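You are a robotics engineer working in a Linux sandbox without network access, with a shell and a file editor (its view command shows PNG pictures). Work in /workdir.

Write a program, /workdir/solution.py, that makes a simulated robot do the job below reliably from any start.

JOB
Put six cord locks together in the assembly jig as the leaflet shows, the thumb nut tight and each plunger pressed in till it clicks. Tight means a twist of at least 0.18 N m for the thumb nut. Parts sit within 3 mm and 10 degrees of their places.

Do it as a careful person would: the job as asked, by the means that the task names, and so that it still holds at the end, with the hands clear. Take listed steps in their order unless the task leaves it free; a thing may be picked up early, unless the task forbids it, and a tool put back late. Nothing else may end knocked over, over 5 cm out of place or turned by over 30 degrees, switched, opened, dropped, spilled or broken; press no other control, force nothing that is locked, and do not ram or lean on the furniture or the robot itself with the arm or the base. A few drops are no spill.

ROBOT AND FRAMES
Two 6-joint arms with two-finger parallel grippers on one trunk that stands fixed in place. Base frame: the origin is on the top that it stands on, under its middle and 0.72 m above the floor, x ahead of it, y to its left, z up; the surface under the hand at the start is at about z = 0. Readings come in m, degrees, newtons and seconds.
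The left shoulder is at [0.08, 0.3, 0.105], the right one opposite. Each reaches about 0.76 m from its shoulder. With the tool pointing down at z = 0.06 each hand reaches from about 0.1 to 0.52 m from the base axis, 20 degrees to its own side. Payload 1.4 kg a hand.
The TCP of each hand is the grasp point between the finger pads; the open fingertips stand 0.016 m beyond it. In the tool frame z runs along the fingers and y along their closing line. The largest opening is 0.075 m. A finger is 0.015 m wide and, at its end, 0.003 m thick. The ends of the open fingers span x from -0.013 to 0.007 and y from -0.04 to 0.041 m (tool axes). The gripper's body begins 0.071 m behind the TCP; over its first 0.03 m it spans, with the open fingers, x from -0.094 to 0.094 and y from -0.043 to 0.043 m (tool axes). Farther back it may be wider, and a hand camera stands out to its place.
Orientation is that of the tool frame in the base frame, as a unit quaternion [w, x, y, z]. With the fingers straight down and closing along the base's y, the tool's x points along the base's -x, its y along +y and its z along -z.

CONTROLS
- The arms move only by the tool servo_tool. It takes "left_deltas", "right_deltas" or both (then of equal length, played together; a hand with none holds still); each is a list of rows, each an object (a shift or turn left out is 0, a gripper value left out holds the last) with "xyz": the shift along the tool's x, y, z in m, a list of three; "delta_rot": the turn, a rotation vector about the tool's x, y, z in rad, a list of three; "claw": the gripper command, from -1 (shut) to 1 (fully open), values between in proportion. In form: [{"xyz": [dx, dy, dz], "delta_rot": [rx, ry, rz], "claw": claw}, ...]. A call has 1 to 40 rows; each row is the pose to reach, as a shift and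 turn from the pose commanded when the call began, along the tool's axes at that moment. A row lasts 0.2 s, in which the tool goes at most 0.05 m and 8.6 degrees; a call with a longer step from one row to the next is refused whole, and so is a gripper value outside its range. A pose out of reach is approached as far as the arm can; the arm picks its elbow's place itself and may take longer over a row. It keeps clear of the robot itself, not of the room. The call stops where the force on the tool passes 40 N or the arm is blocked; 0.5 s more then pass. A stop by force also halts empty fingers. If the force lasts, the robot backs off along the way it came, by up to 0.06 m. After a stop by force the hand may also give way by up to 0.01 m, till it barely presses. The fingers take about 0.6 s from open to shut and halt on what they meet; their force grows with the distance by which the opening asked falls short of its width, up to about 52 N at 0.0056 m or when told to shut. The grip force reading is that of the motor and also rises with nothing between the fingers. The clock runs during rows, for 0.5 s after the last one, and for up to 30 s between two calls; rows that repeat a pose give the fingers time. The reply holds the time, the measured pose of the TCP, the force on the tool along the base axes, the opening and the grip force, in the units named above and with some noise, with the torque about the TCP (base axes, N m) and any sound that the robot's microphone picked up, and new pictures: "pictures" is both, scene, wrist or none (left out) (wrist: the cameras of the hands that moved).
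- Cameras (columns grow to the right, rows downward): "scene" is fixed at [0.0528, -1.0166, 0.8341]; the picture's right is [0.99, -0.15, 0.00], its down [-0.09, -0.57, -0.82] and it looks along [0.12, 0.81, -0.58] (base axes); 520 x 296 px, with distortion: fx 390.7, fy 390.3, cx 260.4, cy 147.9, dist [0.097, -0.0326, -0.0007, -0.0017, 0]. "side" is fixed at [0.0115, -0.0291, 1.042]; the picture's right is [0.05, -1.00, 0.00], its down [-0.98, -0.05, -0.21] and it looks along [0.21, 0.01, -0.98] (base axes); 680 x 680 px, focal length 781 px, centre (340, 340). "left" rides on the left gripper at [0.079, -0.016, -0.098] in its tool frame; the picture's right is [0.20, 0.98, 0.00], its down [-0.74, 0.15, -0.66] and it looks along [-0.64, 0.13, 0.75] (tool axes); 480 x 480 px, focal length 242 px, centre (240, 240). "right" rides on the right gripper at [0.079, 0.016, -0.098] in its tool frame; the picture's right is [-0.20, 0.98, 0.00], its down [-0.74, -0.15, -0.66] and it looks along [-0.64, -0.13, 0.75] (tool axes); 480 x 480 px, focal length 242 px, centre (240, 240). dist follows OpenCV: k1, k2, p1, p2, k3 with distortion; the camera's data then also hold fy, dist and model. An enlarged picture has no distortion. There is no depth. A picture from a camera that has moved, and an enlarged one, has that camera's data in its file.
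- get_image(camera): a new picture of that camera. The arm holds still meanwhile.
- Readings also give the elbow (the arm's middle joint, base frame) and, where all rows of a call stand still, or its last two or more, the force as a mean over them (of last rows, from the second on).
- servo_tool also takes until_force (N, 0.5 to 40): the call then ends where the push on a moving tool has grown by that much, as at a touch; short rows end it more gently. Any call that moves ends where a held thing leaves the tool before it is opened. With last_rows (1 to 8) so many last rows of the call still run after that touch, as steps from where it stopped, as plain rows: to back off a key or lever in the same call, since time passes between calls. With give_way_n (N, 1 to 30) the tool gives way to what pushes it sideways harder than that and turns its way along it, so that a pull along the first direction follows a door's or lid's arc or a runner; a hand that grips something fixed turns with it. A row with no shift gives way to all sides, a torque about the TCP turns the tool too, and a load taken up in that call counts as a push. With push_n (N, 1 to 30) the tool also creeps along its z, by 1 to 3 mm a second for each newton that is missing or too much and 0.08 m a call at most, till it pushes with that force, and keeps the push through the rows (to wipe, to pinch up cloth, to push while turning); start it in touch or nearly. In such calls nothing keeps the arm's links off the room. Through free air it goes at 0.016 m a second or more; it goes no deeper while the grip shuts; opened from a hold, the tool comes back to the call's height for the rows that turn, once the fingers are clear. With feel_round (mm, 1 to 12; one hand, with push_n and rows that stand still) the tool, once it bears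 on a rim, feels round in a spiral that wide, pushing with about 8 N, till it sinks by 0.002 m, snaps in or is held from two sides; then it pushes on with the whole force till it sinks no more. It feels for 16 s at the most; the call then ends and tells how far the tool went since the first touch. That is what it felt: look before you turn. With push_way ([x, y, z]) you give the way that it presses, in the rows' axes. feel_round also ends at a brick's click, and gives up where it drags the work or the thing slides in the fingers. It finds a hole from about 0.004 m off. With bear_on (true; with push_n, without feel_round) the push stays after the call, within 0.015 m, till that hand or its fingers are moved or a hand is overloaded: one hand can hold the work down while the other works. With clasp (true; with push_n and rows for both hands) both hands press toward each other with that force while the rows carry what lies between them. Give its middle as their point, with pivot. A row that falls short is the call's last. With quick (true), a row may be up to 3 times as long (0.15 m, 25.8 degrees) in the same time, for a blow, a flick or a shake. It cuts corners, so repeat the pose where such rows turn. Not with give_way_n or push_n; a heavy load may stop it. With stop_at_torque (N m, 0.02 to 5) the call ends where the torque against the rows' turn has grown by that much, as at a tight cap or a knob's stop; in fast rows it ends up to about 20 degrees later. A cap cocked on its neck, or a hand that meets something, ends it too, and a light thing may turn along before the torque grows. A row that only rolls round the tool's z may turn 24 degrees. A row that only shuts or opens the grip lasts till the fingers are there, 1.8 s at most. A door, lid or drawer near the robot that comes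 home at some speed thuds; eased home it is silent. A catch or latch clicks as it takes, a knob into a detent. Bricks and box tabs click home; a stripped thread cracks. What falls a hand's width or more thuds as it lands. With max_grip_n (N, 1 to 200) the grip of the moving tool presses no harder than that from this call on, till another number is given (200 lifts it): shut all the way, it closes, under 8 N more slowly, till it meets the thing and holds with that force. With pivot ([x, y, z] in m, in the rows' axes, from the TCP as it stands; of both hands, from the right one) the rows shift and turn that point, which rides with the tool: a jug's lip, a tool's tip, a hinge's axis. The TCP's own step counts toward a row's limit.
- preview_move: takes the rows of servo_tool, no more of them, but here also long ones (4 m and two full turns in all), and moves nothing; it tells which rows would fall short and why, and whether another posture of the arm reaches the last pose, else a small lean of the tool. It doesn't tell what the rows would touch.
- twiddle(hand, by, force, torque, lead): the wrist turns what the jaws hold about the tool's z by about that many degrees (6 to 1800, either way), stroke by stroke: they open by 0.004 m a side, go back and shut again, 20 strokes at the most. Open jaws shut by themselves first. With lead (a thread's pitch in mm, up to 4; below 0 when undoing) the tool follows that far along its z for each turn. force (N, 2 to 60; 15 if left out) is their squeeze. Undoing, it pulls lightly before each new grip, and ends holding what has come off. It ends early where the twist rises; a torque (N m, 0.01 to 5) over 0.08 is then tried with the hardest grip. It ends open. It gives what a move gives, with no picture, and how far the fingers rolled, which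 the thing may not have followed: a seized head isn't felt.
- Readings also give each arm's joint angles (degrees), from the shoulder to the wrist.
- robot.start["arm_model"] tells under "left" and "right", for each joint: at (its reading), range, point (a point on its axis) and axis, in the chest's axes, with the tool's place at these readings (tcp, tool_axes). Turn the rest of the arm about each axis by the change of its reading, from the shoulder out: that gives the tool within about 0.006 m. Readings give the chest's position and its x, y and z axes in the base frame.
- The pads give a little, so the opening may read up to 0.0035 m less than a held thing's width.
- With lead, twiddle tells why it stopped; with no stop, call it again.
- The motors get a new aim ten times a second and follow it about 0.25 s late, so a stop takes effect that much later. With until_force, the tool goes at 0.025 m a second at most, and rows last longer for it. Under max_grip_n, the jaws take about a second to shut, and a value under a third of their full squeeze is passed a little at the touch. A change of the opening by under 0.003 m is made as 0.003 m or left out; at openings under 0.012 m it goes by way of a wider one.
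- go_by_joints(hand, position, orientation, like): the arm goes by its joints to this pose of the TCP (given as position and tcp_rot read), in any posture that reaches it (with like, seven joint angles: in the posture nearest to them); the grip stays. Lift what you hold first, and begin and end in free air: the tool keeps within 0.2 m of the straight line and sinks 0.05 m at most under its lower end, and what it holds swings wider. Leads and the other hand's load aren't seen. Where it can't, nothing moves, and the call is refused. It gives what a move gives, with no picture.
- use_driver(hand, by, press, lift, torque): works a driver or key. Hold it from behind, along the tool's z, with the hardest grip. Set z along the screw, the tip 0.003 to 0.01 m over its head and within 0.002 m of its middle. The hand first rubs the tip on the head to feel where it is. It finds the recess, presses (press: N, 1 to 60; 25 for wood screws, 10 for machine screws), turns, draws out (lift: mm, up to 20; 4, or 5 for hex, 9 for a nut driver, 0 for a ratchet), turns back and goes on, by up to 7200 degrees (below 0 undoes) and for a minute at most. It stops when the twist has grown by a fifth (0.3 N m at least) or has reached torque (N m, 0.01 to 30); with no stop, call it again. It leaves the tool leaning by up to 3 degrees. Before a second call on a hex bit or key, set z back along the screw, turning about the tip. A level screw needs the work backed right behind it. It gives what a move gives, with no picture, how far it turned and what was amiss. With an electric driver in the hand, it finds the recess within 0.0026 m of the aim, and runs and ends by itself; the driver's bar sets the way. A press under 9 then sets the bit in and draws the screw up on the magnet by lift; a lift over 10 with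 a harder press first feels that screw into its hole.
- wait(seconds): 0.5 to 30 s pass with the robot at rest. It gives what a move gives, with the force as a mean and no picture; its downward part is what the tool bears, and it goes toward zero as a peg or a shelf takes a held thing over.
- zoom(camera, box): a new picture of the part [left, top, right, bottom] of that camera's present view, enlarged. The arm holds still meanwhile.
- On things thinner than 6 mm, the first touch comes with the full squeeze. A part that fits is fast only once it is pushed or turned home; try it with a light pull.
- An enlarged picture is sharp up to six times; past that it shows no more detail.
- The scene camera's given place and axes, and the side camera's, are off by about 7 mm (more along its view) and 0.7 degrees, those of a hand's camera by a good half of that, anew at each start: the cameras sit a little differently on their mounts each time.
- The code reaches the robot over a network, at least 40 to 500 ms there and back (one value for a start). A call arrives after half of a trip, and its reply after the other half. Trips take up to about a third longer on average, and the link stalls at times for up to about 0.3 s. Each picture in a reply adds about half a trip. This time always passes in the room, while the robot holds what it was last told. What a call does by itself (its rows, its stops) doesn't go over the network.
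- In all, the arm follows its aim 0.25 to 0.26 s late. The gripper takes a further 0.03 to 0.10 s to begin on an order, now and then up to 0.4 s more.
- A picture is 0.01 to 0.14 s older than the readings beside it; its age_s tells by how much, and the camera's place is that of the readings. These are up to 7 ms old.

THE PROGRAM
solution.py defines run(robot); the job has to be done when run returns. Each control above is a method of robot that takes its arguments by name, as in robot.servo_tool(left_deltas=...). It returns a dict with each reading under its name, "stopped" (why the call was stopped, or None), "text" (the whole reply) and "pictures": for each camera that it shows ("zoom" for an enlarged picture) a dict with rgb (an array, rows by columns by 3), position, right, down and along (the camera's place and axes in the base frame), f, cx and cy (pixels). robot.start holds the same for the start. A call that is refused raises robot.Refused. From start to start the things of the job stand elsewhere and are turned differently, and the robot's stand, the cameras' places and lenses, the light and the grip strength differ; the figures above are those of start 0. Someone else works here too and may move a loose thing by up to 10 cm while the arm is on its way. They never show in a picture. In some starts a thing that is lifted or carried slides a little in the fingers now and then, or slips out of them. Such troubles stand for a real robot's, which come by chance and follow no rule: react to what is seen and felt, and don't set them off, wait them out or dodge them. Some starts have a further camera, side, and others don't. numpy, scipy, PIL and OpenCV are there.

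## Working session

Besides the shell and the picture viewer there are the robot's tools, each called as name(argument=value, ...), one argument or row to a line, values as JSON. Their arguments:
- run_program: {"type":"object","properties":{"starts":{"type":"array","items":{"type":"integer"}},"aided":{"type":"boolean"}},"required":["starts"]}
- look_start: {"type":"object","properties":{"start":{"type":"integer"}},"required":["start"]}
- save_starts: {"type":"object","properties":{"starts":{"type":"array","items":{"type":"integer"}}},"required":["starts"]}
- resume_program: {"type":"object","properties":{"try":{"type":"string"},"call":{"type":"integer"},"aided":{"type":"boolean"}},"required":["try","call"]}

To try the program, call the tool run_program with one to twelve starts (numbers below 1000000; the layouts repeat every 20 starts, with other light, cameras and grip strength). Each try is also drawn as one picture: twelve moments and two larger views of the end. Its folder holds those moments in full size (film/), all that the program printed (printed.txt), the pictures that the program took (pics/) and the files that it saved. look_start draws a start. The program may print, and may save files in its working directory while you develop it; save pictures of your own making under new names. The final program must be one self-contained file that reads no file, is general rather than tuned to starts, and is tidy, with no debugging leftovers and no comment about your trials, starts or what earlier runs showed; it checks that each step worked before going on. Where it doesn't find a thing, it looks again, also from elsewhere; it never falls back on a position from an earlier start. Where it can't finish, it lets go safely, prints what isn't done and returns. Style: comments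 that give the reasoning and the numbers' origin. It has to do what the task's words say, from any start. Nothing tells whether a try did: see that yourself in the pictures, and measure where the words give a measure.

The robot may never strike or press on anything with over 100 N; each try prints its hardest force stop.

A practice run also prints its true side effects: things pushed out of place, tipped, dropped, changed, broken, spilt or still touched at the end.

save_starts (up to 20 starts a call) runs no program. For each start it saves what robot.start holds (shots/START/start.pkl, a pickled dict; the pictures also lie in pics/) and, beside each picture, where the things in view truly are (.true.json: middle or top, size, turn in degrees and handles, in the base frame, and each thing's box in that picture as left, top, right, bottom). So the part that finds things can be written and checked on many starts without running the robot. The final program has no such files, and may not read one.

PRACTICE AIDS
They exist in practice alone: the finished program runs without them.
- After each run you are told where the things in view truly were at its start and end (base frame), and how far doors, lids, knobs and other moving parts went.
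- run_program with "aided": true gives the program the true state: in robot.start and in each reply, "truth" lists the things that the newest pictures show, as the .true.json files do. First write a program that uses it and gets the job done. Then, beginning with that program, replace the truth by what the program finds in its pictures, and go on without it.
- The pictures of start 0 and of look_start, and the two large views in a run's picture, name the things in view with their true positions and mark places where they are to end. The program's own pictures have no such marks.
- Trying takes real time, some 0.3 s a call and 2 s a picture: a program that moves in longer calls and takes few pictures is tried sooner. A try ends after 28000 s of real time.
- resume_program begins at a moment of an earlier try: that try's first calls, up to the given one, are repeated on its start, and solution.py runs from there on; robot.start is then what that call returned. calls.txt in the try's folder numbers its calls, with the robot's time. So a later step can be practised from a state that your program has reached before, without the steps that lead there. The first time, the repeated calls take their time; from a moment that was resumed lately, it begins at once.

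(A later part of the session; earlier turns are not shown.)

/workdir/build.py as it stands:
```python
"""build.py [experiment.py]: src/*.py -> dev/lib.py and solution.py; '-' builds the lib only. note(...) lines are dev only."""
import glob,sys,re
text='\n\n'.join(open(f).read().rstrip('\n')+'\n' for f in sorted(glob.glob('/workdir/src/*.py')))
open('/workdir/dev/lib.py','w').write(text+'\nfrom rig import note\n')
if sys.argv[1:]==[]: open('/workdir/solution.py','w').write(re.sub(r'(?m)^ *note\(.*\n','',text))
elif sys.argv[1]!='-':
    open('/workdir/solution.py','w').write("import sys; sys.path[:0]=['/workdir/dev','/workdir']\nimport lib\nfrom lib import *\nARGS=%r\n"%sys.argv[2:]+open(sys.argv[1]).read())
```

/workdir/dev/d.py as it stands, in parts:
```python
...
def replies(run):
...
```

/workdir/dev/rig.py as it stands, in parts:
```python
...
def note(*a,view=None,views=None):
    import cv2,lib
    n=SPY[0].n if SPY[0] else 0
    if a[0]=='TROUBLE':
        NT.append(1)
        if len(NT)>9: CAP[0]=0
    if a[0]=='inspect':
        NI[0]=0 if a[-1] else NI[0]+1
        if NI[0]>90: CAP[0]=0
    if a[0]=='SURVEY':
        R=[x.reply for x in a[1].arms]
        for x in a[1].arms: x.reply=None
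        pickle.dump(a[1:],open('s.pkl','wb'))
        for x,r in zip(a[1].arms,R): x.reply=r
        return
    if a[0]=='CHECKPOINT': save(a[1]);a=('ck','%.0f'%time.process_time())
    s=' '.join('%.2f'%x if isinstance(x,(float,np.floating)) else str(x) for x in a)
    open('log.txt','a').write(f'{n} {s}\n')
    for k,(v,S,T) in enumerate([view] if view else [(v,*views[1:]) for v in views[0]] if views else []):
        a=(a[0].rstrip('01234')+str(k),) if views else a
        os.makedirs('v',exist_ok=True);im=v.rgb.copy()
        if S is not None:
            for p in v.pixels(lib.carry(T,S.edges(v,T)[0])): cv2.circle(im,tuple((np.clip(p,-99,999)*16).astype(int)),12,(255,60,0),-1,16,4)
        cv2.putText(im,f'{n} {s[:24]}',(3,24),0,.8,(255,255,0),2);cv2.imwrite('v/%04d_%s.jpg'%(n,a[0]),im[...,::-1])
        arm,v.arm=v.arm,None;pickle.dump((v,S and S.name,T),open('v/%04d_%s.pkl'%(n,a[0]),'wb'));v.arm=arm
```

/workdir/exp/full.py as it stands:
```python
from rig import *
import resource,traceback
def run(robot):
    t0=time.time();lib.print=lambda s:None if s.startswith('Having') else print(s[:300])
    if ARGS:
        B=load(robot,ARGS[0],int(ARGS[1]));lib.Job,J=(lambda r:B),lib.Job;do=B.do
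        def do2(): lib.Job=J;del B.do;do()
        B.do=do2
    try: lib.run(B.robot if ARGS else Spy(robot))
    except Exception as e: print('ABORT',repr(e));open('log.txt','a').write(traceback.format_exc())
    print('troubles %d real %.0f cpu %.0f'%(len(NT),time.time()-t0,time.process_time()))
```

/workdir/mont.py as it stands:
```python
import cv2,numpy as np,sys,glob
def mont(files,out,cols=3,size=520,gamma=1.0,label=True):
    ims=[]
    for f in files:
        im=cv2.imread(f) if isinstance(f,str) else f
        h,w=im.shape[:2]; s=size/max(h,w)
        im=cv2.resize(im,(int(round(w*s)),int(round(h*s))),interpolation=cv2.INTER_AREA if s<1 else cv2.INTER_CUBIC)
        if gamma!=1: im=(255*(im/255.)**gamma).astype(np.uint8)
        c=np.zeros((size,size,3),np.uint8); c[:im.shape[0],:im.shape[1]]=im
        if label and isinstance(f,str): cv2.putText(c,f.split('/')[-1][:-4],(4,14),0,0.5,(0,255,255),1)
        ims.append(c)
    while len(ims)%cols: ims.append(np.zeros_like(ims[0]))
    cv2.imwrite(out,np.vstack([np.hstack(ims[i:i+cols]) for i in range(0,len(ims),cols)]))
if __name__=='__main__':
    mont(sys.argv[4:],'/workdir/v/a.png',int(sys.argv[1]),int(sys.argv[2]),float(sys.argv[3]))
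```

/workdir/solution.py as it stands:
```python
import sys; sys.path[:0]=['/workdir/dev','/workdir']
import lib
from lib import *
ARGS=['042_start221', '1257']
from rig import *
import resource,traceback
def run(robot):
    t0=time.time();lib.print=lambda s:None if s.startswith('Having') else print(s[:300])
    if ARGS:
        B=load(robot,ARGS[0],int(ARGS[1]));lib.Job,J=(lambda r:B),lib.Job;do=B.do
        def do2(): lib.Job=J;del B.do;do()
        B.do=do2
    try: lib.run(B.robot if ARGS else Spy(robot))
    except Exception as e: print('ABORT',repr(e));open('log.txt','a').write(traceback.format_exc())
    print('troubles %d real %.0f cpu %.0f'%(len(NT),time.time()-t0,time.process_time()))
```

resume_program(
  try="042_start221",
  call=1257,
)

```text
start 221: the program ran to its end; ended at 1943 s after 118 calls; force stops 0; side effects: none; picture: runs/043_start221/film.png
truly, at the start (base frame, m): keeper bar middle [0.389, 0.211, 0.006], turned -93.0 degrees; cord lock ball middle [0.259, 0.164, 0.01], turned 113.0 degrees; small spring middle [0.34, 0.144, 0.005], turned 58.0 degrees; cord lock ball middle [0.229, 0.436, 0.01], turned -37.0 degrees; cord lock ball middle [0.419, -0.084, 0.01], turned 97.0 degrees; cord lock ball middle [0.201, 0.306, 0.01], turned -63.0 degrees; cord lock ball middle [0.414, 0.012, 0.01], turned -132.0 degrees; small spring middle [0.447, 0.176, 0.005], turned 165.0 degrees; cord lock ball middle [0.409, -0.031, 0.01], turned -67.0 degrees; thumb nut middle [0.232, -0.116, 0.008], turned -80.0 degrees; loose plunger middle [0.317, -0.202, 0.006], turned 110.0 degrees; loose plunger middle [0.44, -0.144, 0.006], turned 19.0 degrees; loose plunger middle [0.129, 0.041, 0.006], turned -63.0 degrees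; loose plunger middle [0.306, 0.084, 0.006], turned -178.0 degrees; loose plunger middle [0.449, -0.211, 0.006], turned -87.0 degrees; loose plunger middle [0.152, -0.141, 0.006], turned 11.0 degrees
truly, at the end (base frame, m): keeper bar middle [0.22, 0.073, 0.024], turned 90.0 degrees; cord lock ball middle [0.22, 0.145, 0.019], turned 88.0 degrees; cord lock ball middle [0.22, 0.113, 0.019], turned -91.0 degrees; cord lock ball middle [0.22, -0.032, 0.019], turned 90.0 degrees; cord lock ball middle [0.22, 0.177, 0.019], turned -91.0 degrees; cord lock ball middle [0.22, 0.0, 0.019], turned -92.0 degrees; cord lock ball middle [0.22, 0.031, 0.019], turned 88.0 degrees; thumb nut middle [0.22, 0.073, 0.038], turned -112.0 degrees; loose plunger middle [0.22, 0.031, 0.032], turned 87.0 degrees; loose plunger middle [0.22, -0.032, 0.032], turned 90.0 degrees; loose plunger middle [0.22, 0.145, 0.032], turned -92.0 degrees; loose plunger middle [0.22, 0.177, 0.032], turned 89.0 degrees; loose plunger middle [0.22, 0.113, 0.032], turned -92.0 degrees; loose plunger middle [0.22, 0.0, 0.032], turned -92.0 degrees; sample tube middle [0.261, -0.301, 0.033], turned 0.0 degrees; sample tube middle [0.327, -0.301, 0.033], turned -125.0 degrees
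All six cord locks are put together.
troubles 0 real 160 cpu 11
```

```bash
cd /workdir; ./lg 043_start221 1257 1300; cd dev; python3 - <<'E'
from d import *
R=replies('043_start221')
for n in range(1258,1282):
    d=R[n]
    if 'right_position' in d: print(n,d['right_position']*1000,d['right_contact_force'],d['right_finger_gap'],[e for e in d['extra']][:2])
E
```

```text
1257 move plunger [514.19 -181.97 5.83] 19.17 right False [0. 0.98 0.19]
1261 track 0.77 0.93 [1.94 -0.13 0.22]
1262 lag [0.81 0.54 0.41]
1263 track 0.77 0.85 [-0.05 -1.38 0.01]
1264 lag [1.02 0.53 -0.55]
1265 lag [1.43 1.03 0.89]
1266 lag [0.2 0.77 0.11]
1267 lag [0.07 0.56 0.58]
1268 track 0.81 0.86 [0.59 0.75 0.07]
1268 down [-0.07 -0.56 -0.5 ]
1270 lag [1.07 0.33 3.06]
1273 hold 11.60 1.00 [0.13 0.07 -0.01] [-1.17 1.26 -5.31]
1274 lag [-1.06 0.09 -0.28]
1275 lag [-0.24 0.49 0.45]
1276 lag [-0.91 0.29 -0.61]
1277 lag [-0.4 0.99 -0.47]
1279 lag [-0.96 0.94 0.87]
1281 inspect [389.45 -140.75 6.48] 0.00 ('plunger', ([389.81, -139.57, 5.83]), (79.0), np.float64(0.81))
1281 move plunger [389.81 -139.57 5.83] 34.83 right False [0. 0.98 0.19]
1284 track 0.77 0.88 [0.25 -1.75 0.09]
1285 lag [-0.72 0.23 -1.25]
1286 track 0.78 0.85 [-0.38 -0.56 -0.02]
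1287 lag [-0.89 -0.23 -0.98]
1288 lag [-0.87 -0.18 -0.61]
1289 track 0.74 0.85 [-0.7 0.91 -0.14]
1289 down [0.64 -1.01 -0.29]
1291 lag [0.16 0.46 0.82]
1293 hold 11.50 0.99 [-0.1 -0.13 0.02] [1.82 1.06 1.47]
1294 lag [0.88 -0.57 -0.9 ]
1295 lag [1.05 -0.94 0.31]
1296 lag [0.72 -0.5 0.22]
1297 lag [0.28 0.14 0.04]
1299 lag [0.52 -1.74 0.39]
1258 [212.4 -12.   75.5] [-0.6 -2.9 -1.3] 0.023 []
1259 [407.8 -78.2 216.4] [1.2 2.2 0.8] 0.023 []
1260 [ 528.3 -179.1   45.2] [-4.4 -1.2 -0.6] 0.023 []
1262 [ 530.9 -180.3   42.1] [-6.2 -0.9 -0.2] 0.023 []
1264 [ 531.4 -181.2   28. ] [-0.3  0.2  1.2] 0.023 []
1265 [ 531.2 -181.7   23.1] [7.1 1.7 4.5] 0.023 []
1266 [ 532.6 -181.2   24.6] [-8.8 -1.3 -0.5] 0.023 []
1267 [ 532.2 -181.    24.1] [9.2 2.4 1.5] 0.023 []
1269 [ 532.1 -180.2   24.6] [-0.7 -0.9  0.3] 0.0118 []
1270 [ 531.1 -180.    44.1] [-0.2 -0.1 -1. ] 0.0118 []
1271 [ 259.2 -216.6  196.2] [ 2.7 -0.8  2.7] 0.0118 []
1272 [ 400.9 -131.9   45.8] [-1.7 -1.4 -1.3] 0.0116 []
1274 [ 405.  -133.7   30.6] [0.  0.  1.6] 0.0116 []
1275 [ 403.1 -134.    26.6] [ 3.8 -0.4  0.9] 0.0118 []
1276 [ 404.6 -133.4   26.9] [-4.9 -3.2 -1. ] 0.0118 []
1277 [ 403.4 -134.3   24.2] [-0.1  0.2  0.8] 0.0116 []
1278 [ 403.1 -134.4   23.8] [0.3 0.  1.5] 0.0237 []
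1279 [ 403.7 -134.4   44.4] [ 0.2 -0.4 -3. ] 0.0237 []
1280 [416.  -84.9  73.2] [-3.  -2.5 -1.5] 0.075 []
```

```bash
cd /workdir && sed -i 's/len(NT)>9:/len(NT)>14:/' dev/rig.py && python3 build.py exp/full.py && python3 -c "import solution" && (nohup sh -c 'for i in $(seq 1 60); do free -m | sed -n 2p; uptime; sleep 60; done' > mem.txt 2>&1 &) ; sleep 1; echo ok
```

```text
ok
```

run_program(
  starts=[228,222,224,226,227,229,230,233,234,235,237,238],
)

```text
start 228: the program ran to its end; ended at 2264 s after 1521 calls; force stops 0; side effects: none; picture: runs/044_start228/film.png
truly, at the start (base frame, m): keeper bar middle [0.431, 0.173, 0.006], turned -94.0 degrees; cord lock ball middle [0.288, 0.272, 0.01], turned 92.0 degrees; cord lock ball middle [0.491, 0.153, 0.01], turned -6.0 degrees; cord lock ball middle [0.352, 0.294, 0.01], turned 133.0 degrees; small spring middle [0.48, 0.044, 0.005], turned -123.0 degrees; cord lock ball middle [0.323, -0.101, 0.01], turned 74.0 degrees; small spring middle [0.497, -0.021, 0.005], turned 152.0 degrees; cord lock ball middle [0.186, -0.143, 0.01], turned 135.0 degrees; small spring middle [0.496, -0.174, 0.005], turned -9.0 degrees; cord lock ball middle [0.307, 0.09, 0.01], turned -131.0 degrees; small spring middle [0.379, 0.036, 0.005], turned -39.0 degrees; thumb nut middle [0.109, -0.139, 0.008], turned 117.0 degrees; loose plunger middle [0.298, 0.202, 0.006], turned 172.0 degrees; loose plunger middle [0.453, 0.008, 0.006], turned -166.0 degrees; loose plunger middle [0.247, -0.168, 0.006], turned -1.0 degrees; loose plunger middle [0.187, 0.035, 0.006], turned -120.0 degrees
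truly, at the end (base frame, m): keeper bar middle [0.27, 0.022, 0.024], turned 90.0 degrees; cord lock ball middle [0.27, -0.019, 0.019], turned -90.0 degrees; small spring middle [0.27, 0.096, 0.016], turned 45.0 degrees; cord lock ball middle [0.27, -0.083, 0.019], turned 90.0 degrees; small spring middle [0.27, -0.051, 0.016], turned 100.0 degrees; cord lock ball middle [0.27, -0.051, 0.019], turned -89.0 degrees; small spring middle [0.27, 0.129, 0.016], turned 5.0 degrees; cord lock ball middle [0.27, 0.095, 0.019], turned 91.0 degrees; small spring middle [0.27, -0.018, 0.016], turned -41.0 degrees; thumb nut middle [0.27, 0.022, 0.038], turned 142.0 degrees; loose plunger middle [0.27, 0.127, 0.032], turned 90.0 degrees; loose plunger middle [0.27, -0.019, 0.032], turned 90.0 degrees; loose plunger middle [0.27, -0.083, 0.032], turned 90.0 degrees; loose plunger middle [0.27, 0.095, 0.032], turned -89.0 degrees; loose plunger middle [0.271, 0.065, 0.033], turned 92.0 degrees; loose plunger middle [0.27, -0.051, 0.032], turned -89.0 degrees
ABORT SystemError('time cap')
troubles 3 real 3213 cpu 144

start 222: the program ran to its end; ended at 2071 s after 1348 calls; force stops 0; side effects: none; picture: runs/044_start222/film.png
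truly, at the start (base frame, m): keeper bar middle [0.462, 0.114, 0.006], turned -96.0 degrees; cord lock ball middle [0.331, 0.308, 0.01], turned -6.0 degrees; small spring middle [0.499, -0.184, 0.005], turned 24.0 degrees; cord lock ball middle [0.419, 0.317, 0.01], turned -26.0 degrees; cord lock ball middle [0.225, 0.009, 0.01], turned -60.0 degrees; cord lock ball middle [0.312, -0.071, 0.01], turned -101.0 degrees; cord lock ball middle [0.177, 0.234, 0.01], turned -104.0 degrees; small spring middle [0.479, -0.088, 0.005], turned 140.0 degrees; cord lock ball middle [0.22, 0.128, 0.01], turned -86.0 degrees; thumb nut middle [0.129, -0.107, 0.008], turned 111.0 degrees; loose plunger middle [0.335, 0.027, 0.006], turned 1.0 degrees; loose plunger middle [0.259, -0.225, 0.006], turned 145.0 degrees; loose plunger middle [0.127, -0.168, 0.006], turned -128.0 degrees; loose plunger middle [0.212, -0.032, 0.006], turned -7.0 degrees; loose plunger middle [0.459, -0.131, 0.006], turned 45.0 degrees; loose plunger middle [0.162, -0.24, 0.006], turned 1.0 degrees
truly, at the end (base frame, m): keeper bar middle [0.27, 0.022, 0.024], turned 90.0 degrees; cord lock ball middle [0.27, 0.127, 0.019], turned -92.0 degrees; cord lock ball middle [0.27, -0.051, 0.019], turned -90.0 degrees; cord lock ball middle [0.27, -0.019, 0.019], turned -90.0 degrees; cord lock ball middle [0.27, -0.083, 0.019], turned -90.0 degrees; cord lock ball middle [0.27, 0.063, 0.019], turned -90.0 degrees; cord lock ball middle [0.27, 0.095, 0.019], turned -91.0 degrees; thumb nut middle [0.27, 0.022, 0.038], turned -22.0 degrees; loose plunger middle [0.27, 0.127, 0.032], turned 88.0 degrees; loose plunger middle [0.27, -0.051, 0.032], turned -89.0 degrees; loose plunger middle [0.27, -0.083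, 0.032], turned -93.0 degrees; loose plunger middle [0.27, -0.019, 0.032], turned -90.0 degrees; loose plunger middle [0.27, 0.095, 0.032], turned -91.0 degrees; loose plunger middle [0.27, 0.063, 0.032], turned 90.0 degrees; sample tube middle [0.245, -0.351, 0.033], turned -31.0 degrees; sample tube middle [0.311, -0.351, 0.033], turned 0.0 degrees
All six cord locks are put together.
troubles 3 real 2970 cpu 105

start 224: the program ran to its end; ended at 1831 s after 1288 calls; force stops 0; side effects: none; picture: runs/044_start224/film.png
truly, at the start (base frame, m): keeper bar middle [0.44, 0.248, 0.006], turned -90.0 degrees; cord lock ball middle [0.393, 0.165, 0.01], turned 54.0 degrees; cord lock ball middle [0.334, 0.474, 0.01], turned -109.0 degrees; cord lock ball middle [0.307, 0.106, 0.01], turned 22.0 degrees; small spring middle [0.488, 0.085, 0.005], turned -123.0 degrees; cord lock ball middle [0.139, 0.371, 0.01], turned 141.0 degrees; cord lock ball middle [0.436, 0.009, 0.009], turned 88.0 degrees; small spring middle [0.499, 0.128, 0.005], turned 173.0 degrees; cord lock ball middle [0.229, 0.051, 0.01], turned -14.0 degrees; thumb nut middle [0.465, -0.097, 0.008], turned 13.0 degrees; loose plunger middle [0.219, -0.059, 0.006], turned -73.0 degrees; loose plunger middle [0.165, -0.015, 0.006], turned 38.0 degrees; loose plunger middle [0.1, 0.147, 0.006], turned 109.0 degrees; loose plunger middle [0.492, 0.293, 0.006], turned -68.0 degrees; loose plunger middle [0.458, 0.072, 0.006], turned 44.0 degrees; loose plunger middle [0.283, -0.079, 0.006], turned 130.0 degrees
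truly, at the end (base frame, m): keeper bar middle [0.27, 0.122, 0.024], turned 90.0 degrees; cord lock ball middle [0.27, 0.163, 0.019], turned 90.0 degrees; cord lock ball middle [0.27, 0.195, 0.019], turned 88.0 degrees; cord lock ball middle [0.27, 0.081, 0.019], turned -91.0 degrees; cord lock ball middle [0.27, 0.227, 0.019], turned -91.0 degrees; cord lock ball middle [0.27, 0.017, 0.019], turned -91.0 degrees; cord lock ball middle [0.27, 0.049, 0.019], turned -92.0 degrees; thumb nut middle [0.27, 0.122, 0.038], turned 114.0 degrees; loose plunger middle [0.27, 0.049, 0.032], turned -92.0 degrees; loose plunger middle [0.27, 0.163, 0.032], turned 90.0 degrees; loose plunger middle [0.27, 0.227, 0.032], turned 88.0 degrees; loose plunger middle [0.27, 0.195, 0.032], turned 88.0 degrees; loose plunger middle [0.27, 0.081, 0.032], turned -91.0 degrees; loose plunger middle [0.27, 0.017, 0.032], turned 89.0 degrees; sample tube middle [0.245, -0.251, 0.033], turned -31.0 degrees; sample tube middle [0.311, -0.251, 0.033], turned 0.0 degrees
All six cord locks are put together.
troubles 1 real 2831 cpu 109

start 226: the program ran to its end; ended at 621 s after 396 calls; force stops 0; side effects: none; picture: runs/044_start226/film.png
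truly, at the start (base frame, m): keeper bar middle [0.465, 0.068, 0.006], turned -87.0 degrees; cord lock ball middle [0.196, 0.295, 0.01], turned 89.0 degrees; small spring middle [0.518, -0.144, 0.005], turned -97.0 degrees; cord lock ball middle [0.355, 0.436, 0.01], turned 101.0 degrees; small spring middle [0.417, 0.196, 0.005], turned 83.0 degrees; cord lock ball middle [0.422, 0.369, 0.01], turned -98.0 degrees; cord lock ball middle [0.457, 0.29, 0.01], turned 85.0 degrees; small spring middle [0.409, 0.138, 0.005], turned 174.0 degrees; cord lock ball middle [0.471, 0.247, 0.01], turned 130.0 degrees; cord lock ball middle [0.432, -0.129, 0.01], turned -89.0 degrees; thumb nut middle [0.154, -0.046, 0.008], turned -67.0 degrees; loose plunger middle [0.174, 0.156, 0.006], turned -90.0 degrees; loose plunger middle [0.168, -0.106, 0.006], turned 41.0 degrees; loose plunger middle [0.205, -0.115, 0.006], turned -80.0 degrees; loose plunger middle [0.234, 0.17, 0.006], turned 41.0 degrees; loose plunger middle [0.253, -0.13, 0.006], turned 159.0 degrees
truly, at the end (base frame, m): keeper bar middle [0.465, 0.068, 0.006], turned -87.0 degrees; cord lock ball middle [0.196, 0.295, 0.01], turned 89.0 degrees; cord lock ball middle [0.355, 0.436, 0.01], turned 101.0 degrees; small spring middle [0.417, 0.196, 0.005], turned 83.0 degrees; cord lock ball middle [0.422, 0.369, 0.01], turned -98.0 degrees; cord lock ball middle [0.457, 0.29, 0.01], turned 85.0 degrees; cord lock ball middle [0.471, 0.247, 0.01], turned 130.0 degrees; cord lock ball middle [0.481, -0.127, 0.01], turned -89.0 degrees; thumb nut middle [0.154, -0.046, 0.008], turned -67.0 degrees; loose plunger middle [0.174, 0.156, 0.006], turned -90.0 degrees; loose plunger middle [0.168, -0.106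, 0.006], turned 41.0 degrees; loose plunger middle [0.205, -0.115, 0.006], turned -80.0 degrees; loose plunger middle [0.234, 0.17, 0.006], turned 41.0 degrees; loose plunger middle [0.253, -0.13, 0.006], turned 159.0 degrees; loose plunger middle [0.306, 0.137, 0.006], turned 166.0 degrees; sample tube middle [0.245, -0.251, 0.033], turned -31.0 degrees
ABORT SystemError('time cap')
troubles 0 real 999 cpu 96

start 227: the program ran to its end; ended at 1441 s after 1001 calls; force stops 0; side effects: none; picture: runs/044_start227/film.png
truly, at the start (base frame, m): keeper bar middle [0.44, 0.148, 0.006], turned -90.0 degrees; cord lock ball middle [0.311, 0.053, 0.01], turned 68.0 degrees; small spring middle [0.32, -0.113, 0.005], turned -120.0 degrees; cord lock ball middle [0.343, 0.38, 0.01], turned -151.0 degrees; small spring middle [0.136, -0.073, 0.005], turned 29.0 degrees; cord lock ball middle [0.474, -0.021, 0.01], turned -96.0 degrees; small spring middle [0.443, -0.215, 0.005], turned 127.0 degrees; cord lock ball middle [0.225, 0.29, 0.01], turned -93.0 degrees; small spring middle [0.201, 0.101, 0.005], turned 33.0 degrees; cord lock ball middle [0.218, 0.03, 0.01], turned 176.0 degrees; small spring middle [0.326, 0.089, 0.005], turned -117.0 degrees; cord lock ball middle [0.455, -0.113, 0.01], turned -152.0 degrees; small spring middle [0.503, -0.12, 0.005], turned 31.0 degrees; thumb nut middle [0.13, 0.049, 0.008], turned 103.0 degrees; loose plunger middle [0.195, -0.101, 0.006], turned -30.0 degrees; loose plunger middle [0.206, -0.026, 0.006], turned 119.0 degrees
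truly, at the end (base frame, m): keeper bar middle [0.27, 0.022, 0.024], turned -90.0 degrees; cord lock ball middle [0.27, 0.063, 0.019], turned 90.0 degrees; small spring middle [0.271, -0.051, 0.016], turned -127.0 degrees; cord lock ball middle [0.27, 0.095, 0.019], turned 90.0 degrees; small spring middle [0.27, -0.083, 0.016], turned 103.0 degrees; cord lock ball middle [0.27, -0.051, 0.019], turned -90.0 degrees; small spring middle [0.443, -0.215, 0.005], turned 127.0 degrees; cord lock ball middle [0.27, 0.127, 0.019], turned 89.0 degrees; small spring middle [0.271, 0.128, 0.016], turned -104.0 degrees; cord lock ball middle [0.27, -0.019, 0.019], turned 91.0 degrees; small spring middle [0.27, 0.094, 0.016], turned -55.0 degrees; cord lock ball middle [0.27, -0.083, 0.019], turned -90.0 degrees; small spring middle [0.27, -0.019, 0.016], turned 0.0 degrees; thumb nut middle [0.27, 0.022, 0.038], turned 53.0 degrees; loose plunger middle [0.195, -0.101, 0.006], turned -30.0 degrees; loose plunger middle [0.206, -0.026, 0.006], turned 119.0 degrees
ABORT SystemError('time cap')
troubles 1 real 2194 cpu 98

start 229: the program ran to its end; ended at 2016 s after 1226 calls; force stops 0; side effects: none; picture: runs/044_start229/film.png
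truly, at the start (base frame, m): keeper bar middle [0.44, 0.248, 0.006], turned -90.0 degrees; cord lock ball middle [0.196, 0.238, 0.01], turned -35.0 degrees; small spring middle [0.32, 0.239, 0.005], turned 78.0 degrees; cord lock ball middle [0.194, 0.315, 0.01], turned 47.0 degrees; cord lock ball middle [0.24, 0.382, 0.01], turned -103.0 degrees; small spring middle [0.439, -0.128, 0.005], turned 19.0 degrees; cord lock ball middle [0.398, 0.152, 0.01], turned 90.0 degrees; cord lock ball middle [0.222, -0.119, 0.01], turned -174.0 degrees; cord lock ball middle [0.493, 0.204, 0.01], turned -42.0 degrees; thumb nut middle [0.456, 0.041, 0.008], turned 157.0 degrees; loose plunger middle [0.397, 0.241, 0.006], turned 51.0 degrees; loose plunger middle [0.329, 0.136, 0.006], turned 27.0 degrees; loose plunger middle [0.304, -0.001, 0.006], turned 82.0 degrees; loose plunger middle [0.22, -0.005, 0.006], turned -53.0 degrees; loose plunger middle [0.32, 0.175, 0.006], turned 117.0 degrees; loose plunger middle [0.513, -0.134, 0.006], turned -179.0 degrees
truly, at the end (base frame, m): keeper bar middle [0.27, 0.122, 0.024], turned 90.0 degrees; cord lock ball middle [0.27, 0.227, 0.019], turned -89.0 degrees; cord lock ball middle [0.27, 0.195, 0.019], turned -90.0 degrees; cord lock ball middle [0.27, 0.081, 0.019], turned 90.0 degrees; cord lock ball middle [0.27, 0.163, 0.019], turned 90.0 degrees; cord lock ball middle [0.27, 0.017, 0.019], turned -90.0 degrees; cord lock ball middle [0.27, 0.049, 0.019], turned -89.0 degrees; thumb nut middle [0.27, 0.123, 0.038], turned -25.0 degrees; loose plunger middle [0.27, 0.163, 0.032], turned 90.0 degrees; loose plunger middle [0.27, 0.195, 0.032], turned 91.0 degrees; loose plunger middle [0.27, 0.017, 0.032],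 turned 90.0 degrees; loose plunger middle [0.27, 0.049, 0.032], turned -89.0 degrees; loose plunger middle [0.27, 0.227, 0.032], turned 91.0 degrees; loose plunger middle [0.27, 0.081, 0.032], turned 91.0 degrees; sample tube middle [0.245, -0.251, 0.033], turned -31.0 degrees; sample tube middle [0.311, -0.251, 0.033], turned 0.0 degrees
All six cord locks are put together.
troubles 1 real 2937 cpu 102

start 230: the program ran to its end; ended at 2125 s after 1492 calls; force stops 0; side effects: none; picture: runs/044_start230/film.png
truly, at the start (base frame, m): keeper bar middle [0.483, 0.28, 0.006], turned 90.0 degrees; cord lock ball middle [0.147, 0.147, 0.01], turned 175.0 degrees; cord lock ball middle [0.493, 0.095, 0.01], turned -173.0 degrees; cord lock ball middle [0.31, 0.187, 0.01], turned 127.0 degrees; cord lock ball middle [0.429, 0.181, 0.01], turned -73.0 degrees; small spring middle [0.503, -0.098, 0.005], turned 23.0 degrees; cord lock ball middle [0.291, 0.281, 0.01], turned 91.0 degrees; small spring middle [0.43, 0.112, 0.005], turned 134.0 degrees; cord lock ball middle [0.173, -0.064, 0.01], turned 175.0 degrees; thumb nut middle [0.196, 0.104, 0.008], turned -138.0 degrees; loose plunger middle [0.429, 0.277, 0.006], turned -114.0 degrees; loose plunger middle [0.49, -0.14, 0.006], turned -155.0 degrees; loose plunger middle [0.143, 0.033, 0.006], turned -133.0 degrees; loose plunger middle [0.256, -0.131, 0.006], turned -156.0 degrees; loose plunger middle [0.469, -0.051, 0.006], turned 72.0 degrees; loose plunger middle [0.488, -0.194, 0.006], turned 168.0 degrees
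truly, at the end (base frame, m): keeper bar middle [0.27, 0.072, 0.024], turned -90.0 degrees; cord lock ball middle [0.27, 0.113, 0.019], turned 89.0 degrees; cord lock ball middle [0.27, -0.001, 0.019], turned 88.0 degrees; cord lock ball middle [0.27, 0.145, 0.019], turned 87.0 degrees; cord lock ball middle [0.27, 0.031, 0.019], turned -91.0 degrees; small spring middle [0.27, -0.001, 0.016], turned -134.0 degrees; cord lock ball middle [0.27, -0.033, 0.019], turned -89.0 degrees; thumb nut middle [0.27, 0.072, 0.038], turned 84.0 degrees; loose plunger middle [0.27, 0.031, 0.032], turned -91.0 degrees; loose plunger middle [0.27, 0.177, 0.032], turned -91.0 degrees; loose plunger middle [0.27, 0.113, 0.032], turned -91.0 degrees; loose plunger middle [0.27, -0.033, 0.032], turned -88.0 degrees; loose plunger middle [0.27, -0.001, 0.032], turned -92.0 degrees; sample tube middle [0.245, -0.301, 0.033], turned -31.0 degrees; sample tube middle [0.311, -0.301, 0.033], turned 0.0 degrees; sample tube middle [0.245, -0.232, 0.033], turned 141.0 degrees
All six cord locks are put together.
troubles 5 real 3099 cpu 130

start 233: the program ran to its end; ended at 2404 s after 1433 calls; force stops 0; side effects: none; picture: runs/044_start233/film.png
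truly, at the start (base frame, m): keeper bar middle [0.44, 0.148, 0.006], turned -90.0 degrees; cord lock ball middle [0.394, 0.101, 0.01], turned -92.0 degrees; small spring middle [0.183, -0.137, 0.005], turned -2.0 degrees; cord lock ball middle [0.494, 0.243, 0.01], turned 100.0 degrees; small spring middle [0.437, -0.135, 0.005], turned -56.0 degrees; cord lock ball middle [0.502, 0.117, 0.01], turned -15.0 degrees; small spring middle [0.304, -0.211, 0.005], turned 102.0 degrees; cord lock ball middle [0.171, 0.123, 0.01], turned -109.0 degrees; cord lock ball middle [0.309, 0.075, 0.01], turned 176.0 degrees; small spring middle [0.427, -0.208, 0.004], turned 93.0 degrees; cord lock ball middle [0.139, -0.122, 0.01], turned -52.0 degrees; small spring middle [0.48, -0.178, 0.005], turned 63.0 degrees; thumb nut middle [0.488, -0.218, 0.008], turned -136.0 degrees; loose plunger middle [0.208, 0.283, 0.006], turned -149.0 degrees; loose plunger middle [0.503, 0.026, 0.006], turned 68.0 degrees; loose plunger middle [0.198, -0.083, 0.006], turned 64.0 degrees
truly, at the end (base frame, m): keeper bar middle [0.27, 0.022, 0.024], turned 90.0 degrees; cord lock ball middle [0.27, -0.051, 0.019], turned -91.0 degrees; small spring middle [0.27, -0.084, 0.016], turned 105.0 degrees; cord lock ball middle [0.27, 0.127, 0.019], turned -90.0 degrees; small spring middle [0.27, -0.05, 0.016], turned 99.0 degrees; cord lock ball middle [0.27, -0.019, 0.019], turned -89.0 degrees; small spring middle [0.271, 0.094, 0.016], turned -44.0 degrees; cord lock ball middle [0.27, 0.095, 0.019], turned -90.0 degrees; cord lock ball middle [0.27, 0.063, 0.019], turned 90.0 degrees; cord lock ball middle [0.27, -0.083, 0.019], turned -89.0 degrees; small spring middle [0.27, -0.018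, 0.016], turned 35.0 degrees; thumb nut middle [0.27, 0.022, 0.038], turned -156.0 degrees; loose plunger middle [0.27, 0.127, 0.032], turned -89.0 degrees; loose plunger middle [0.27, 0.063, 0.032], turned -90.0 degrees; loose plunger middle [0.27, -0.083, 0.032], turned 91.0 degrees; loose plunger middle [0.27, -0.019, 0.032], turned -89.0 degrees
All six cord locks are put together.
troubles 3 real 3271 cpu 122

start 234: the program ran to its end; ended at 3246 s after 2007 calls; force stops 0; side effects: none; picture: runs/044_start234/film.png
truly, at the start (base frame, m): keeper bar middle [0.438, 0.184, 0.006], turned -89.0 degrees; cord lock ball middle [0.49, 0.199, 0.01], turned 130.0 degrees; cord lock ball middle [0.387, 0.033, 0.01], turned 85.0 degrees; small spring middle [0.474, -0.097, 0.005], turned 37.0 degrees; cord lock ball middle [0.241, 0.244, 0.01], turned 178.0 degrees; cord lock ball middle [0.16, -0.01, 0.01], turned 82.0 degrees; small spring middle [0.208, 0.173, 0.005], turned 72.0 degrees; cord lock ball middle [0.495, 0.074, 0.01], turned 149.0 degrees; small spring middle [0.277, -0.124, 0.01], turned -23.0 degrees; cord lock ball middle [0.297, 0.259, 0.01], turned -169.0 degrees; small spring middle [0.212, -0.086, 0.005], turned -5.0 degrees; thumb nut middle [0.134, -0.144, 0.008], turned 137.0 degrees; loose plunger middle [0.309, -0.03, 0.006], turned 162.0 degrees; loose plunger middle [0.47, -0.185, 0.006], turned -9.0 degrees; loose plunger middle [0.444, -0.005, 0.006], turned -149.0 degrees; loose plunger middle [0.21, -0.146, 0.006], turned -152.0 degrees
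truly, at the end (base frame, m): keeper bar middle [0.27, 0.023, 0.024], turned 90.0 degrees; cord lock ball middle [0.27, -0.082, 0.019], turned 90.0 degrees; cord lock ball middle [0.27, 0.064, 0.019], turned 90.0 degrees; small spring middle [0.27, 0.064, 0.016], turned -15.0 degrees; cord lock ball middle [0.27, 0.096, 0.019], turned 88.0 degrees; cord lock ball middle [0.27, -0.019, 0.02], turned 93.0 degrees; small spring middle [0.27, 0.128, 0.016], turned 57.0 degrees; cord lock ball middle [0.27, -0.05, 0.019], turned 90.0 degrees; small spring middle [0.269, -0.05, 0.016], turned -10.0 degrees; cord lock ball middle [0.27, 0.128, 0.019], turned 91.0 degrees; small spring middle [0.27, -0.083, 0.016], turned -76.0 degrees; thumb nut middle [0.27, 0.023, 0.038], turned 150.0 degrees; loose plunger middle [0.27, 0.064, 0.032], turned -90.0 degrees; loose plunger middle [0.27, -0.05, 0.032], turned -90.0 degrees; loose plunger middle [0.27, -0.017, 0.032], turned -87.0 degrees; loose plunger middle [0.27, -0.082, 0.032], turned 90.0 degrees
ABORT SystemError('time cap')
troubles 11 real 4000 cpu 179

start 235: the program ran to its end; ended at 1617 s after 1247 calls; force stops 0; side effects: none; picture: runs/044_start235/film.png
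truly, at the start (base frame, m): keeper bar middle [0.39, 0.148, 0.006], turned -90.0 degrees; cord lock ball middle [0.15, 0.098, 0.01], turned 45.0 degrees; small spring middle [0.315, 0.248, 0.01], turned -121.0 degrees; cord lock ball middle [0.161, 0.034, 0.01], turned -102.0 degrees; cord lock ball middle [0.187, 0.207, 0.01], turned 101.0 degrees; cord lock ball middle [0.12, 0.051, 0.01], turned 162.0 degrees; cord lock ball middle [0.26, -0.069, 0.01], turned -176.0 degrees; small spring middle [0.399, -0.117, 0.005], turned 87.0 degrees; cord lock ball middle [0.09, -0.054, 0.01], turned -40.0 degrees; thumb nut middle [0.438, -0.197, 0.008], turned -133.0 degrees; loose plunger middle [0.348, 0.342, 0.006], turned -29.0 degrees; loose plunger middle [0.417, -0.024, 0.006], turned -82.0 degrees; loose plunger middle [0.227, -0.149, 0.008], turned -119.0 degrees; loose plunger middle [0.449, -0.081, 0.006], turned -65.0 degrees; loose plunger middle [0.261, 0.001, 0.006], turned 6.0 degrees; loose plunger middle [0.388, -0.193, 0.006], turned -89.0 degrees
truly, at the end (base frame, m): keeper bar middle [0.221, 0.022, 0.024], turned -90.0 degrees; cord lock ball middle [0.22, 0.095, 0.019], turned 88.0 degrees; cord lock ball middle [0.22, 0.063, 0.019], turned -90.0 degrees; cord lock ball middle [0.22, 0.127, 0.019], turned 90.0 degrees; cord lock ball middle [0.22, -0.019, 0.019], turned -89.0 degrees; cord lock ball middle [0.22, -0.082, 0.019], turned -91.0 degrees; cord lock ball middle [0.22, -0.05, 0.019], turned -91.0 degrees; thumb nut middle [0.22, 0.022, 0.038], turned 180.0 degrees; loose plunger middle [0.22, 0.095, 0.032], turned 88.0 degrees; loose plunger middle [0.22, 0.063, 0.032], turned -90.0 degrees; loose plunger middle [0.22, 0.127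, 0.032], turned -90.0 degrees; loose plunger middle [0.22, -0.019, 0.032], turned -89.0 degrees; loose plunger middle [0.22, -0.082, 0.032], turned 89.0 degrees; loose plunger middle [0.22, -0.05, 0.032], turned 91.0 degrees; sample tube middle [0.261, -0.351, 0.033], turned 0.0 degrees; sample tube middle [0.261, -0.283, 0.033], turned -78.0 degrees
All six cord locks are put together.
troubles 0 real 2475 cpu 94

start 237: the program ran to its end; ended at 2520 s after 1616 calls; force stops 0; side effects: none; picture: runs/044_start237/film.png
truly, at the start (base frame, m): keeper bar middle [0.439, 0.17, 0.006], turned -88.0 degrees; cord lock ball middle [0.21, 0.06, 0.01], turned 50.0 degrees; small spring middle [0.297, 0.208, 0.005], turned -107.0 degrees; cord lock ball middle [0.233, 0.23, 0.01], turned 80.0 degrees; small spring middle [0.483, 0.098, 0.005], turned -51.0 degrees; small spring middle [0.519, -0.226, 0.005], turned -87.0 degrees; cord lock ball middle [0.317, 0.072, 0.01], turned 95.0 degrees; small spring middle [0.303, 0.007, 0.005], turned 1.0 degrees; cord lock ball middle [0.204, 0.114, 0.01], turned 130.0 degrees; small spring middle [0.194, -0.035, 0.005], turned -109.0 degrees; cord lock ball middle [0.143, -0.075, 0.01], turned 57.0 degrees; small spring middle [0.399, 0.006, 0.004], turned -7.0 degrees; thumb nut middle [0.145, -0.155, 0.008], turned -116.0 degrees; loose plunger middle [0.347, 0.032, 0.006], turned 140.0 degrees; loose plunger middle [0.472, -0.093, 0.006], turned 161.0 degrees; loose plunger middle [0.473, -0.19, 0.006], turned -117.0 degrees
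truly, at the end (base frame, m): keeper bar middle [0.27, 0.023, 0.024], turned 90.0 degrees; cord lock ball middle [0.27, 0.064, 0.019], turned 90.0 degrees; small spring middle [0.27, 0.127, 0.016], turned 86.0 degrees; cord lock ball middle [0.27, 0.096, 0.019], turned -92.0 degrees; small spring middle [0.27, 0.096, 0.016], turned 125.0 degrees; cord lock ball middle [0.27, -0.05, 0.019], turned 90.0 degrees; small spring middle [0.27, -0.081, 0.016], turned -107.0 degrees; cord lock ball middle [0.27, -0.082, 0.019], turned 90.0 degrees; small spring middle [0.27, -0.017, 0.016], turned -86.0 degrees; cord lock ball middle [0.27, 0.128, 0.019], turned 88.0 degrees; small spring middle [0.271, -0.052, 0.016], turned 160.0 degrees; cord lock ball middle [0.27, -0.018, 0.019], turned 89.0 degrees; small spring middle [0.271, 0.064, 0.016], turned 83.0 degrees; thumb nut middle [0.27, 0.023, 0.038], turned -77.0 degrees; loose plunger middle [0.27, 0.128, 0.032], turned 88.0 degrees; loose plunger middle [0.27, -0.05, 0.032], turned -92.0 degrees
All six cord locks are put together.
troubles 1 real 3363 cpu 144

start 238: the program ran to its end; ended at 1974 s after 1408 calls; force stops 0; side effects: none; picture: runs/044_start238/film.png
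truly, at the start (base frame, m): keeper bar middle [0.403, 0.134, 0.006], turned 89.0 degrees; cord lock ball middle [0.182, 0.362, 0.01], turned 91.0 degrees; small spring middle [0.331, 0.183, 0.01], turned -65.0 degrees; cord lock ball middle [0.13, 0.212, 0.01], turned 100.0 degrees; small spring middle [0.185, 0.089, 0.005], turned 18.0 degrees; cord lock ball middle [0.325, 0.077, 0.009], turned -5.0 degrees; small spring middle [0.063, -0.135, 0.005], turned -34.0 degrees; cord lock ball middle [0.433, -0.125, 0.01], turned -52.0 degrees; small spring middle [0.251, -0.187, 0.005], turned 116.0 degrees; cord lock ball middle [0.425, -0.044, 0.01], turned -11.0 degrees; small spring middle [0.088, 0.068, 0.005], turned 177.0 degrees; cord lock ball middle [0.257, 0.059, 0.01], turned -58.0 degrees; small spring middle [0.163, 0.036, 0.005], turned 141.0 degrees; thumb nut middle [0.21, -0.173, 0.008], turned -43.0 degrees; loose plunger middle [0.446, 0.199, 0.006], turned -111.0 degrees; loose plunger middle [0.102, -0.105, 0.006], turned -123.0 degrees
truly, at the end (base frame, m): keeper bar middle [0.22, 0.073, 0.024], turned 90.0 degrees; cord lock ball middle [0.22, 0.146, 0.019], turned -91.0 degrees; cord lock ball middle [0.22, 0.178, 0.019], turned 91.0 degrees; small spring middle [0.221, 0.113, 0.016], turned -84.0 degrees; cord lock ball middle [0.22, 0.114, 0.019], turned 91.0 degrees; small spring middle [0.219, 0.146, 0.016], turned -136.0 degrees; cord lock ball middle [0.22, 0.0, 0.019], turned -90.0 degrees; small spring middle [0.22, -0.031, 0.016], turned 128.0 degrees; cord lock ball middle [0.22, -0.032, 0.019], turned 91.0 degrees; small spring middle [0.22, 0.001, 0.016], turned 124.0 degrees; cord lock ball middle [0.22, 0.031, 0.019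], turned -91.0 degrees; small spring middle [0.22, 0.031, 0.016], turned 162.0 degrees; thumb nut middle [0.22, 0.073, 0.038], turned -20.0 degrees; loose plunger middle [0.22, 0.032, 0.032], turned 88.0 degrees; loose plunger middle [0.22, 0.0, 0.032], turned -90.0 degrees; loose plunger middle [0.22, 0.146, 0.032], turned 89.0 degrees
All six cord locks are put together.
troubles 1 real 2980 cpu 108
```

```bash
cd /workdir; sort -k3 -n mem.txt | grep Mem | tail -1; grep TROUBLE runs/044_*/log.txt | cut -c15-; W=150 ./lg 044_start228 1200 1420 "lag\|line" | tail -75
```

```text
Mem:            3984        2804         426          13        1036        1180
222/log.txt:461 TROUBLE the fingers don't have the spring
222/log.txt:679 TROUBLE the spring has slid in the fingers
222/log.txt:1250 TROUBLE the fingers don't have the plunger
224/log.txt:992 TROUBLE something is in the way of the left hand
227/log.txt:470 TROUBLE the thumb nut doesn't go in
228/log.txt:1087 TROUBLE the plunger hasn't stayed as it was put
228/log.txt:1158 TROUBLE the plunger isn't where it was
228/log.txt:1228 TROUBLE something is in the way of the left hand
229/log.txt:700 TROUBLE the fingers don't have the spring
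230/log.txt:203 TROUBLE the ball hasn't stayed as it was put
230/log.txt:407 TROUBLE the ball hasn't stayed as it was put
230/log.txt:431 TROUBLE the ball isn't where it was
230/log.txt:457 TROUBLE the ball isn't where it was
230/log.txt:797 TROUBLE a part has slipped out of the left hand
233/log.txt:237 TROUBLE the ball has slid in the fingers
233/log.txt:309 TROUBLE the ball has slid in the fingers
233/log.txt:662 TROUBLE the spring isn't where it was
234/log.txt:1207 TROUBLE the plunger hasn't stayed as it was put
234/log.txt:1277 TROUBLE something is in the way of the left hand
234/log.txt:1317 TROUBLE something is in the way of the left hand
234/log.txt:1358 TROUBLE something is in the way of the left hand
234/log.txt:1396 TROUBLE something is in the way of the left hand
234/log.txt:1435 TROUBLE something is in the way of the left hand
234/log.txt:1467 TROUBLE something is in the way of the left hand
234/log.txt:1503 TROUBLE something is in the way of the left hand
234/log.txt:1549 TROUBLE something is in the way of the left hand
234/log.txt:1587 TROUBLE something is in the way of the left hand
234/log.txt:1624 TROUBLE something is in the way of the left hand
237/log.txt:1252 TROUBLE the plunger isn't where it was
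238/log.txt:808 TROUBLE the fingers don't have the plunger
1204 inspect [169.17 29.45 11.2 ] 0.00 ('plunger', ([168.61, 26.57, 10.6 ]), (0.0), np.float64(0.85))
1204 move plunger [168.61 26.57 10.6 ] 3.46 left True [-0. 0. 1.]
1207 track 0.72 0.96 [0.22 0.14 -0.01]
1209 track 0.72 0.96 [0.8 -0.23 0.03]
1212 track 0.76 0.98 [0.64 0.16 -0. ]
1212 down [-0.13 -0.31 0.43]
1216 hold 11.50 0.96 [-0.01 0.19 -0. ] [0.35 0.04 0.9 ]
1226 head 20.25 0.15
1228 inspect [169.96 26.57 13. ] 0.00 ('plunger', ([178.47, 14.45, 5.84]), (79.0), np.float64(0.81))
1228 TROUBLE something is in the way of the left hand
1228 move plunger [178.47 14.45 5.84] 29.69 right False [0. 0.98 0.19]
1233 track 0.83 0.53 [0.1 2.72 0.35]
1235 track 0.84 0.47 [-0.22 -0.04 0.02]
1238 track 0.77 0.56 [0.85 0.04 -0.13]
1238 down [-0.49 0.28 0.07]
1244 hold 11.50 0.74 [-0.48 -0.43 -0.39] [-1.05 -1.32 2.41]
1258 inspect [119.93 -129.55 11.41] 0.00 ('plunger', ([123.78, -130.69, 10.6 ]), (0.0), np.float64(0.81))
1258 move plunger [123.78 -130.69 10.6 ] 3.50 right True [0. 0. 1.]
1261 track 0.86 0.96 [-0.23 -0.24 -0.01]
1263 track 0.86 0.95 [-0.2 0.01 0. ]
1266 track 0.86 0.96 [0.89 0.14 0.01]
1268 track 0.87 0.96 [0.08 -0.27 -0.02]
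1268 down [-0.12 0.24 -0.37]
1272 hold 11.50 0.99 [-0.33 -0.22 -0.03] [-0.62 -0.13 -0.65]
1281 at [0.14 0.03 -0.85] 2.60
1286 head 23.00 0.70
1292 press 0 [0.18 -1.06 -1.78] 6.30 False
1293 press 3 [-0.08 0.54 -2.01] 5.90 False
1294 press 6 [0.03 -0.13 -2.29] 7.40 False
1295 press 9 [-0.39 -1.12 -2.57] 8.80 False
1296 press 12 [0.17 -1.07 -3.05] 12.90 False
1297 press 15 [-0.64 -0.41 -2.97] 13.00 False
1298 press 18 [-0.52 -0.14 -3.27] 13.90 False
1299 press 21 [-0.82 -0.52 -3.75] 16.60 False
1300 press 24 [-0.33 -0.9 -4.65] 19.40 True
1304 head 21.50 0.54
```

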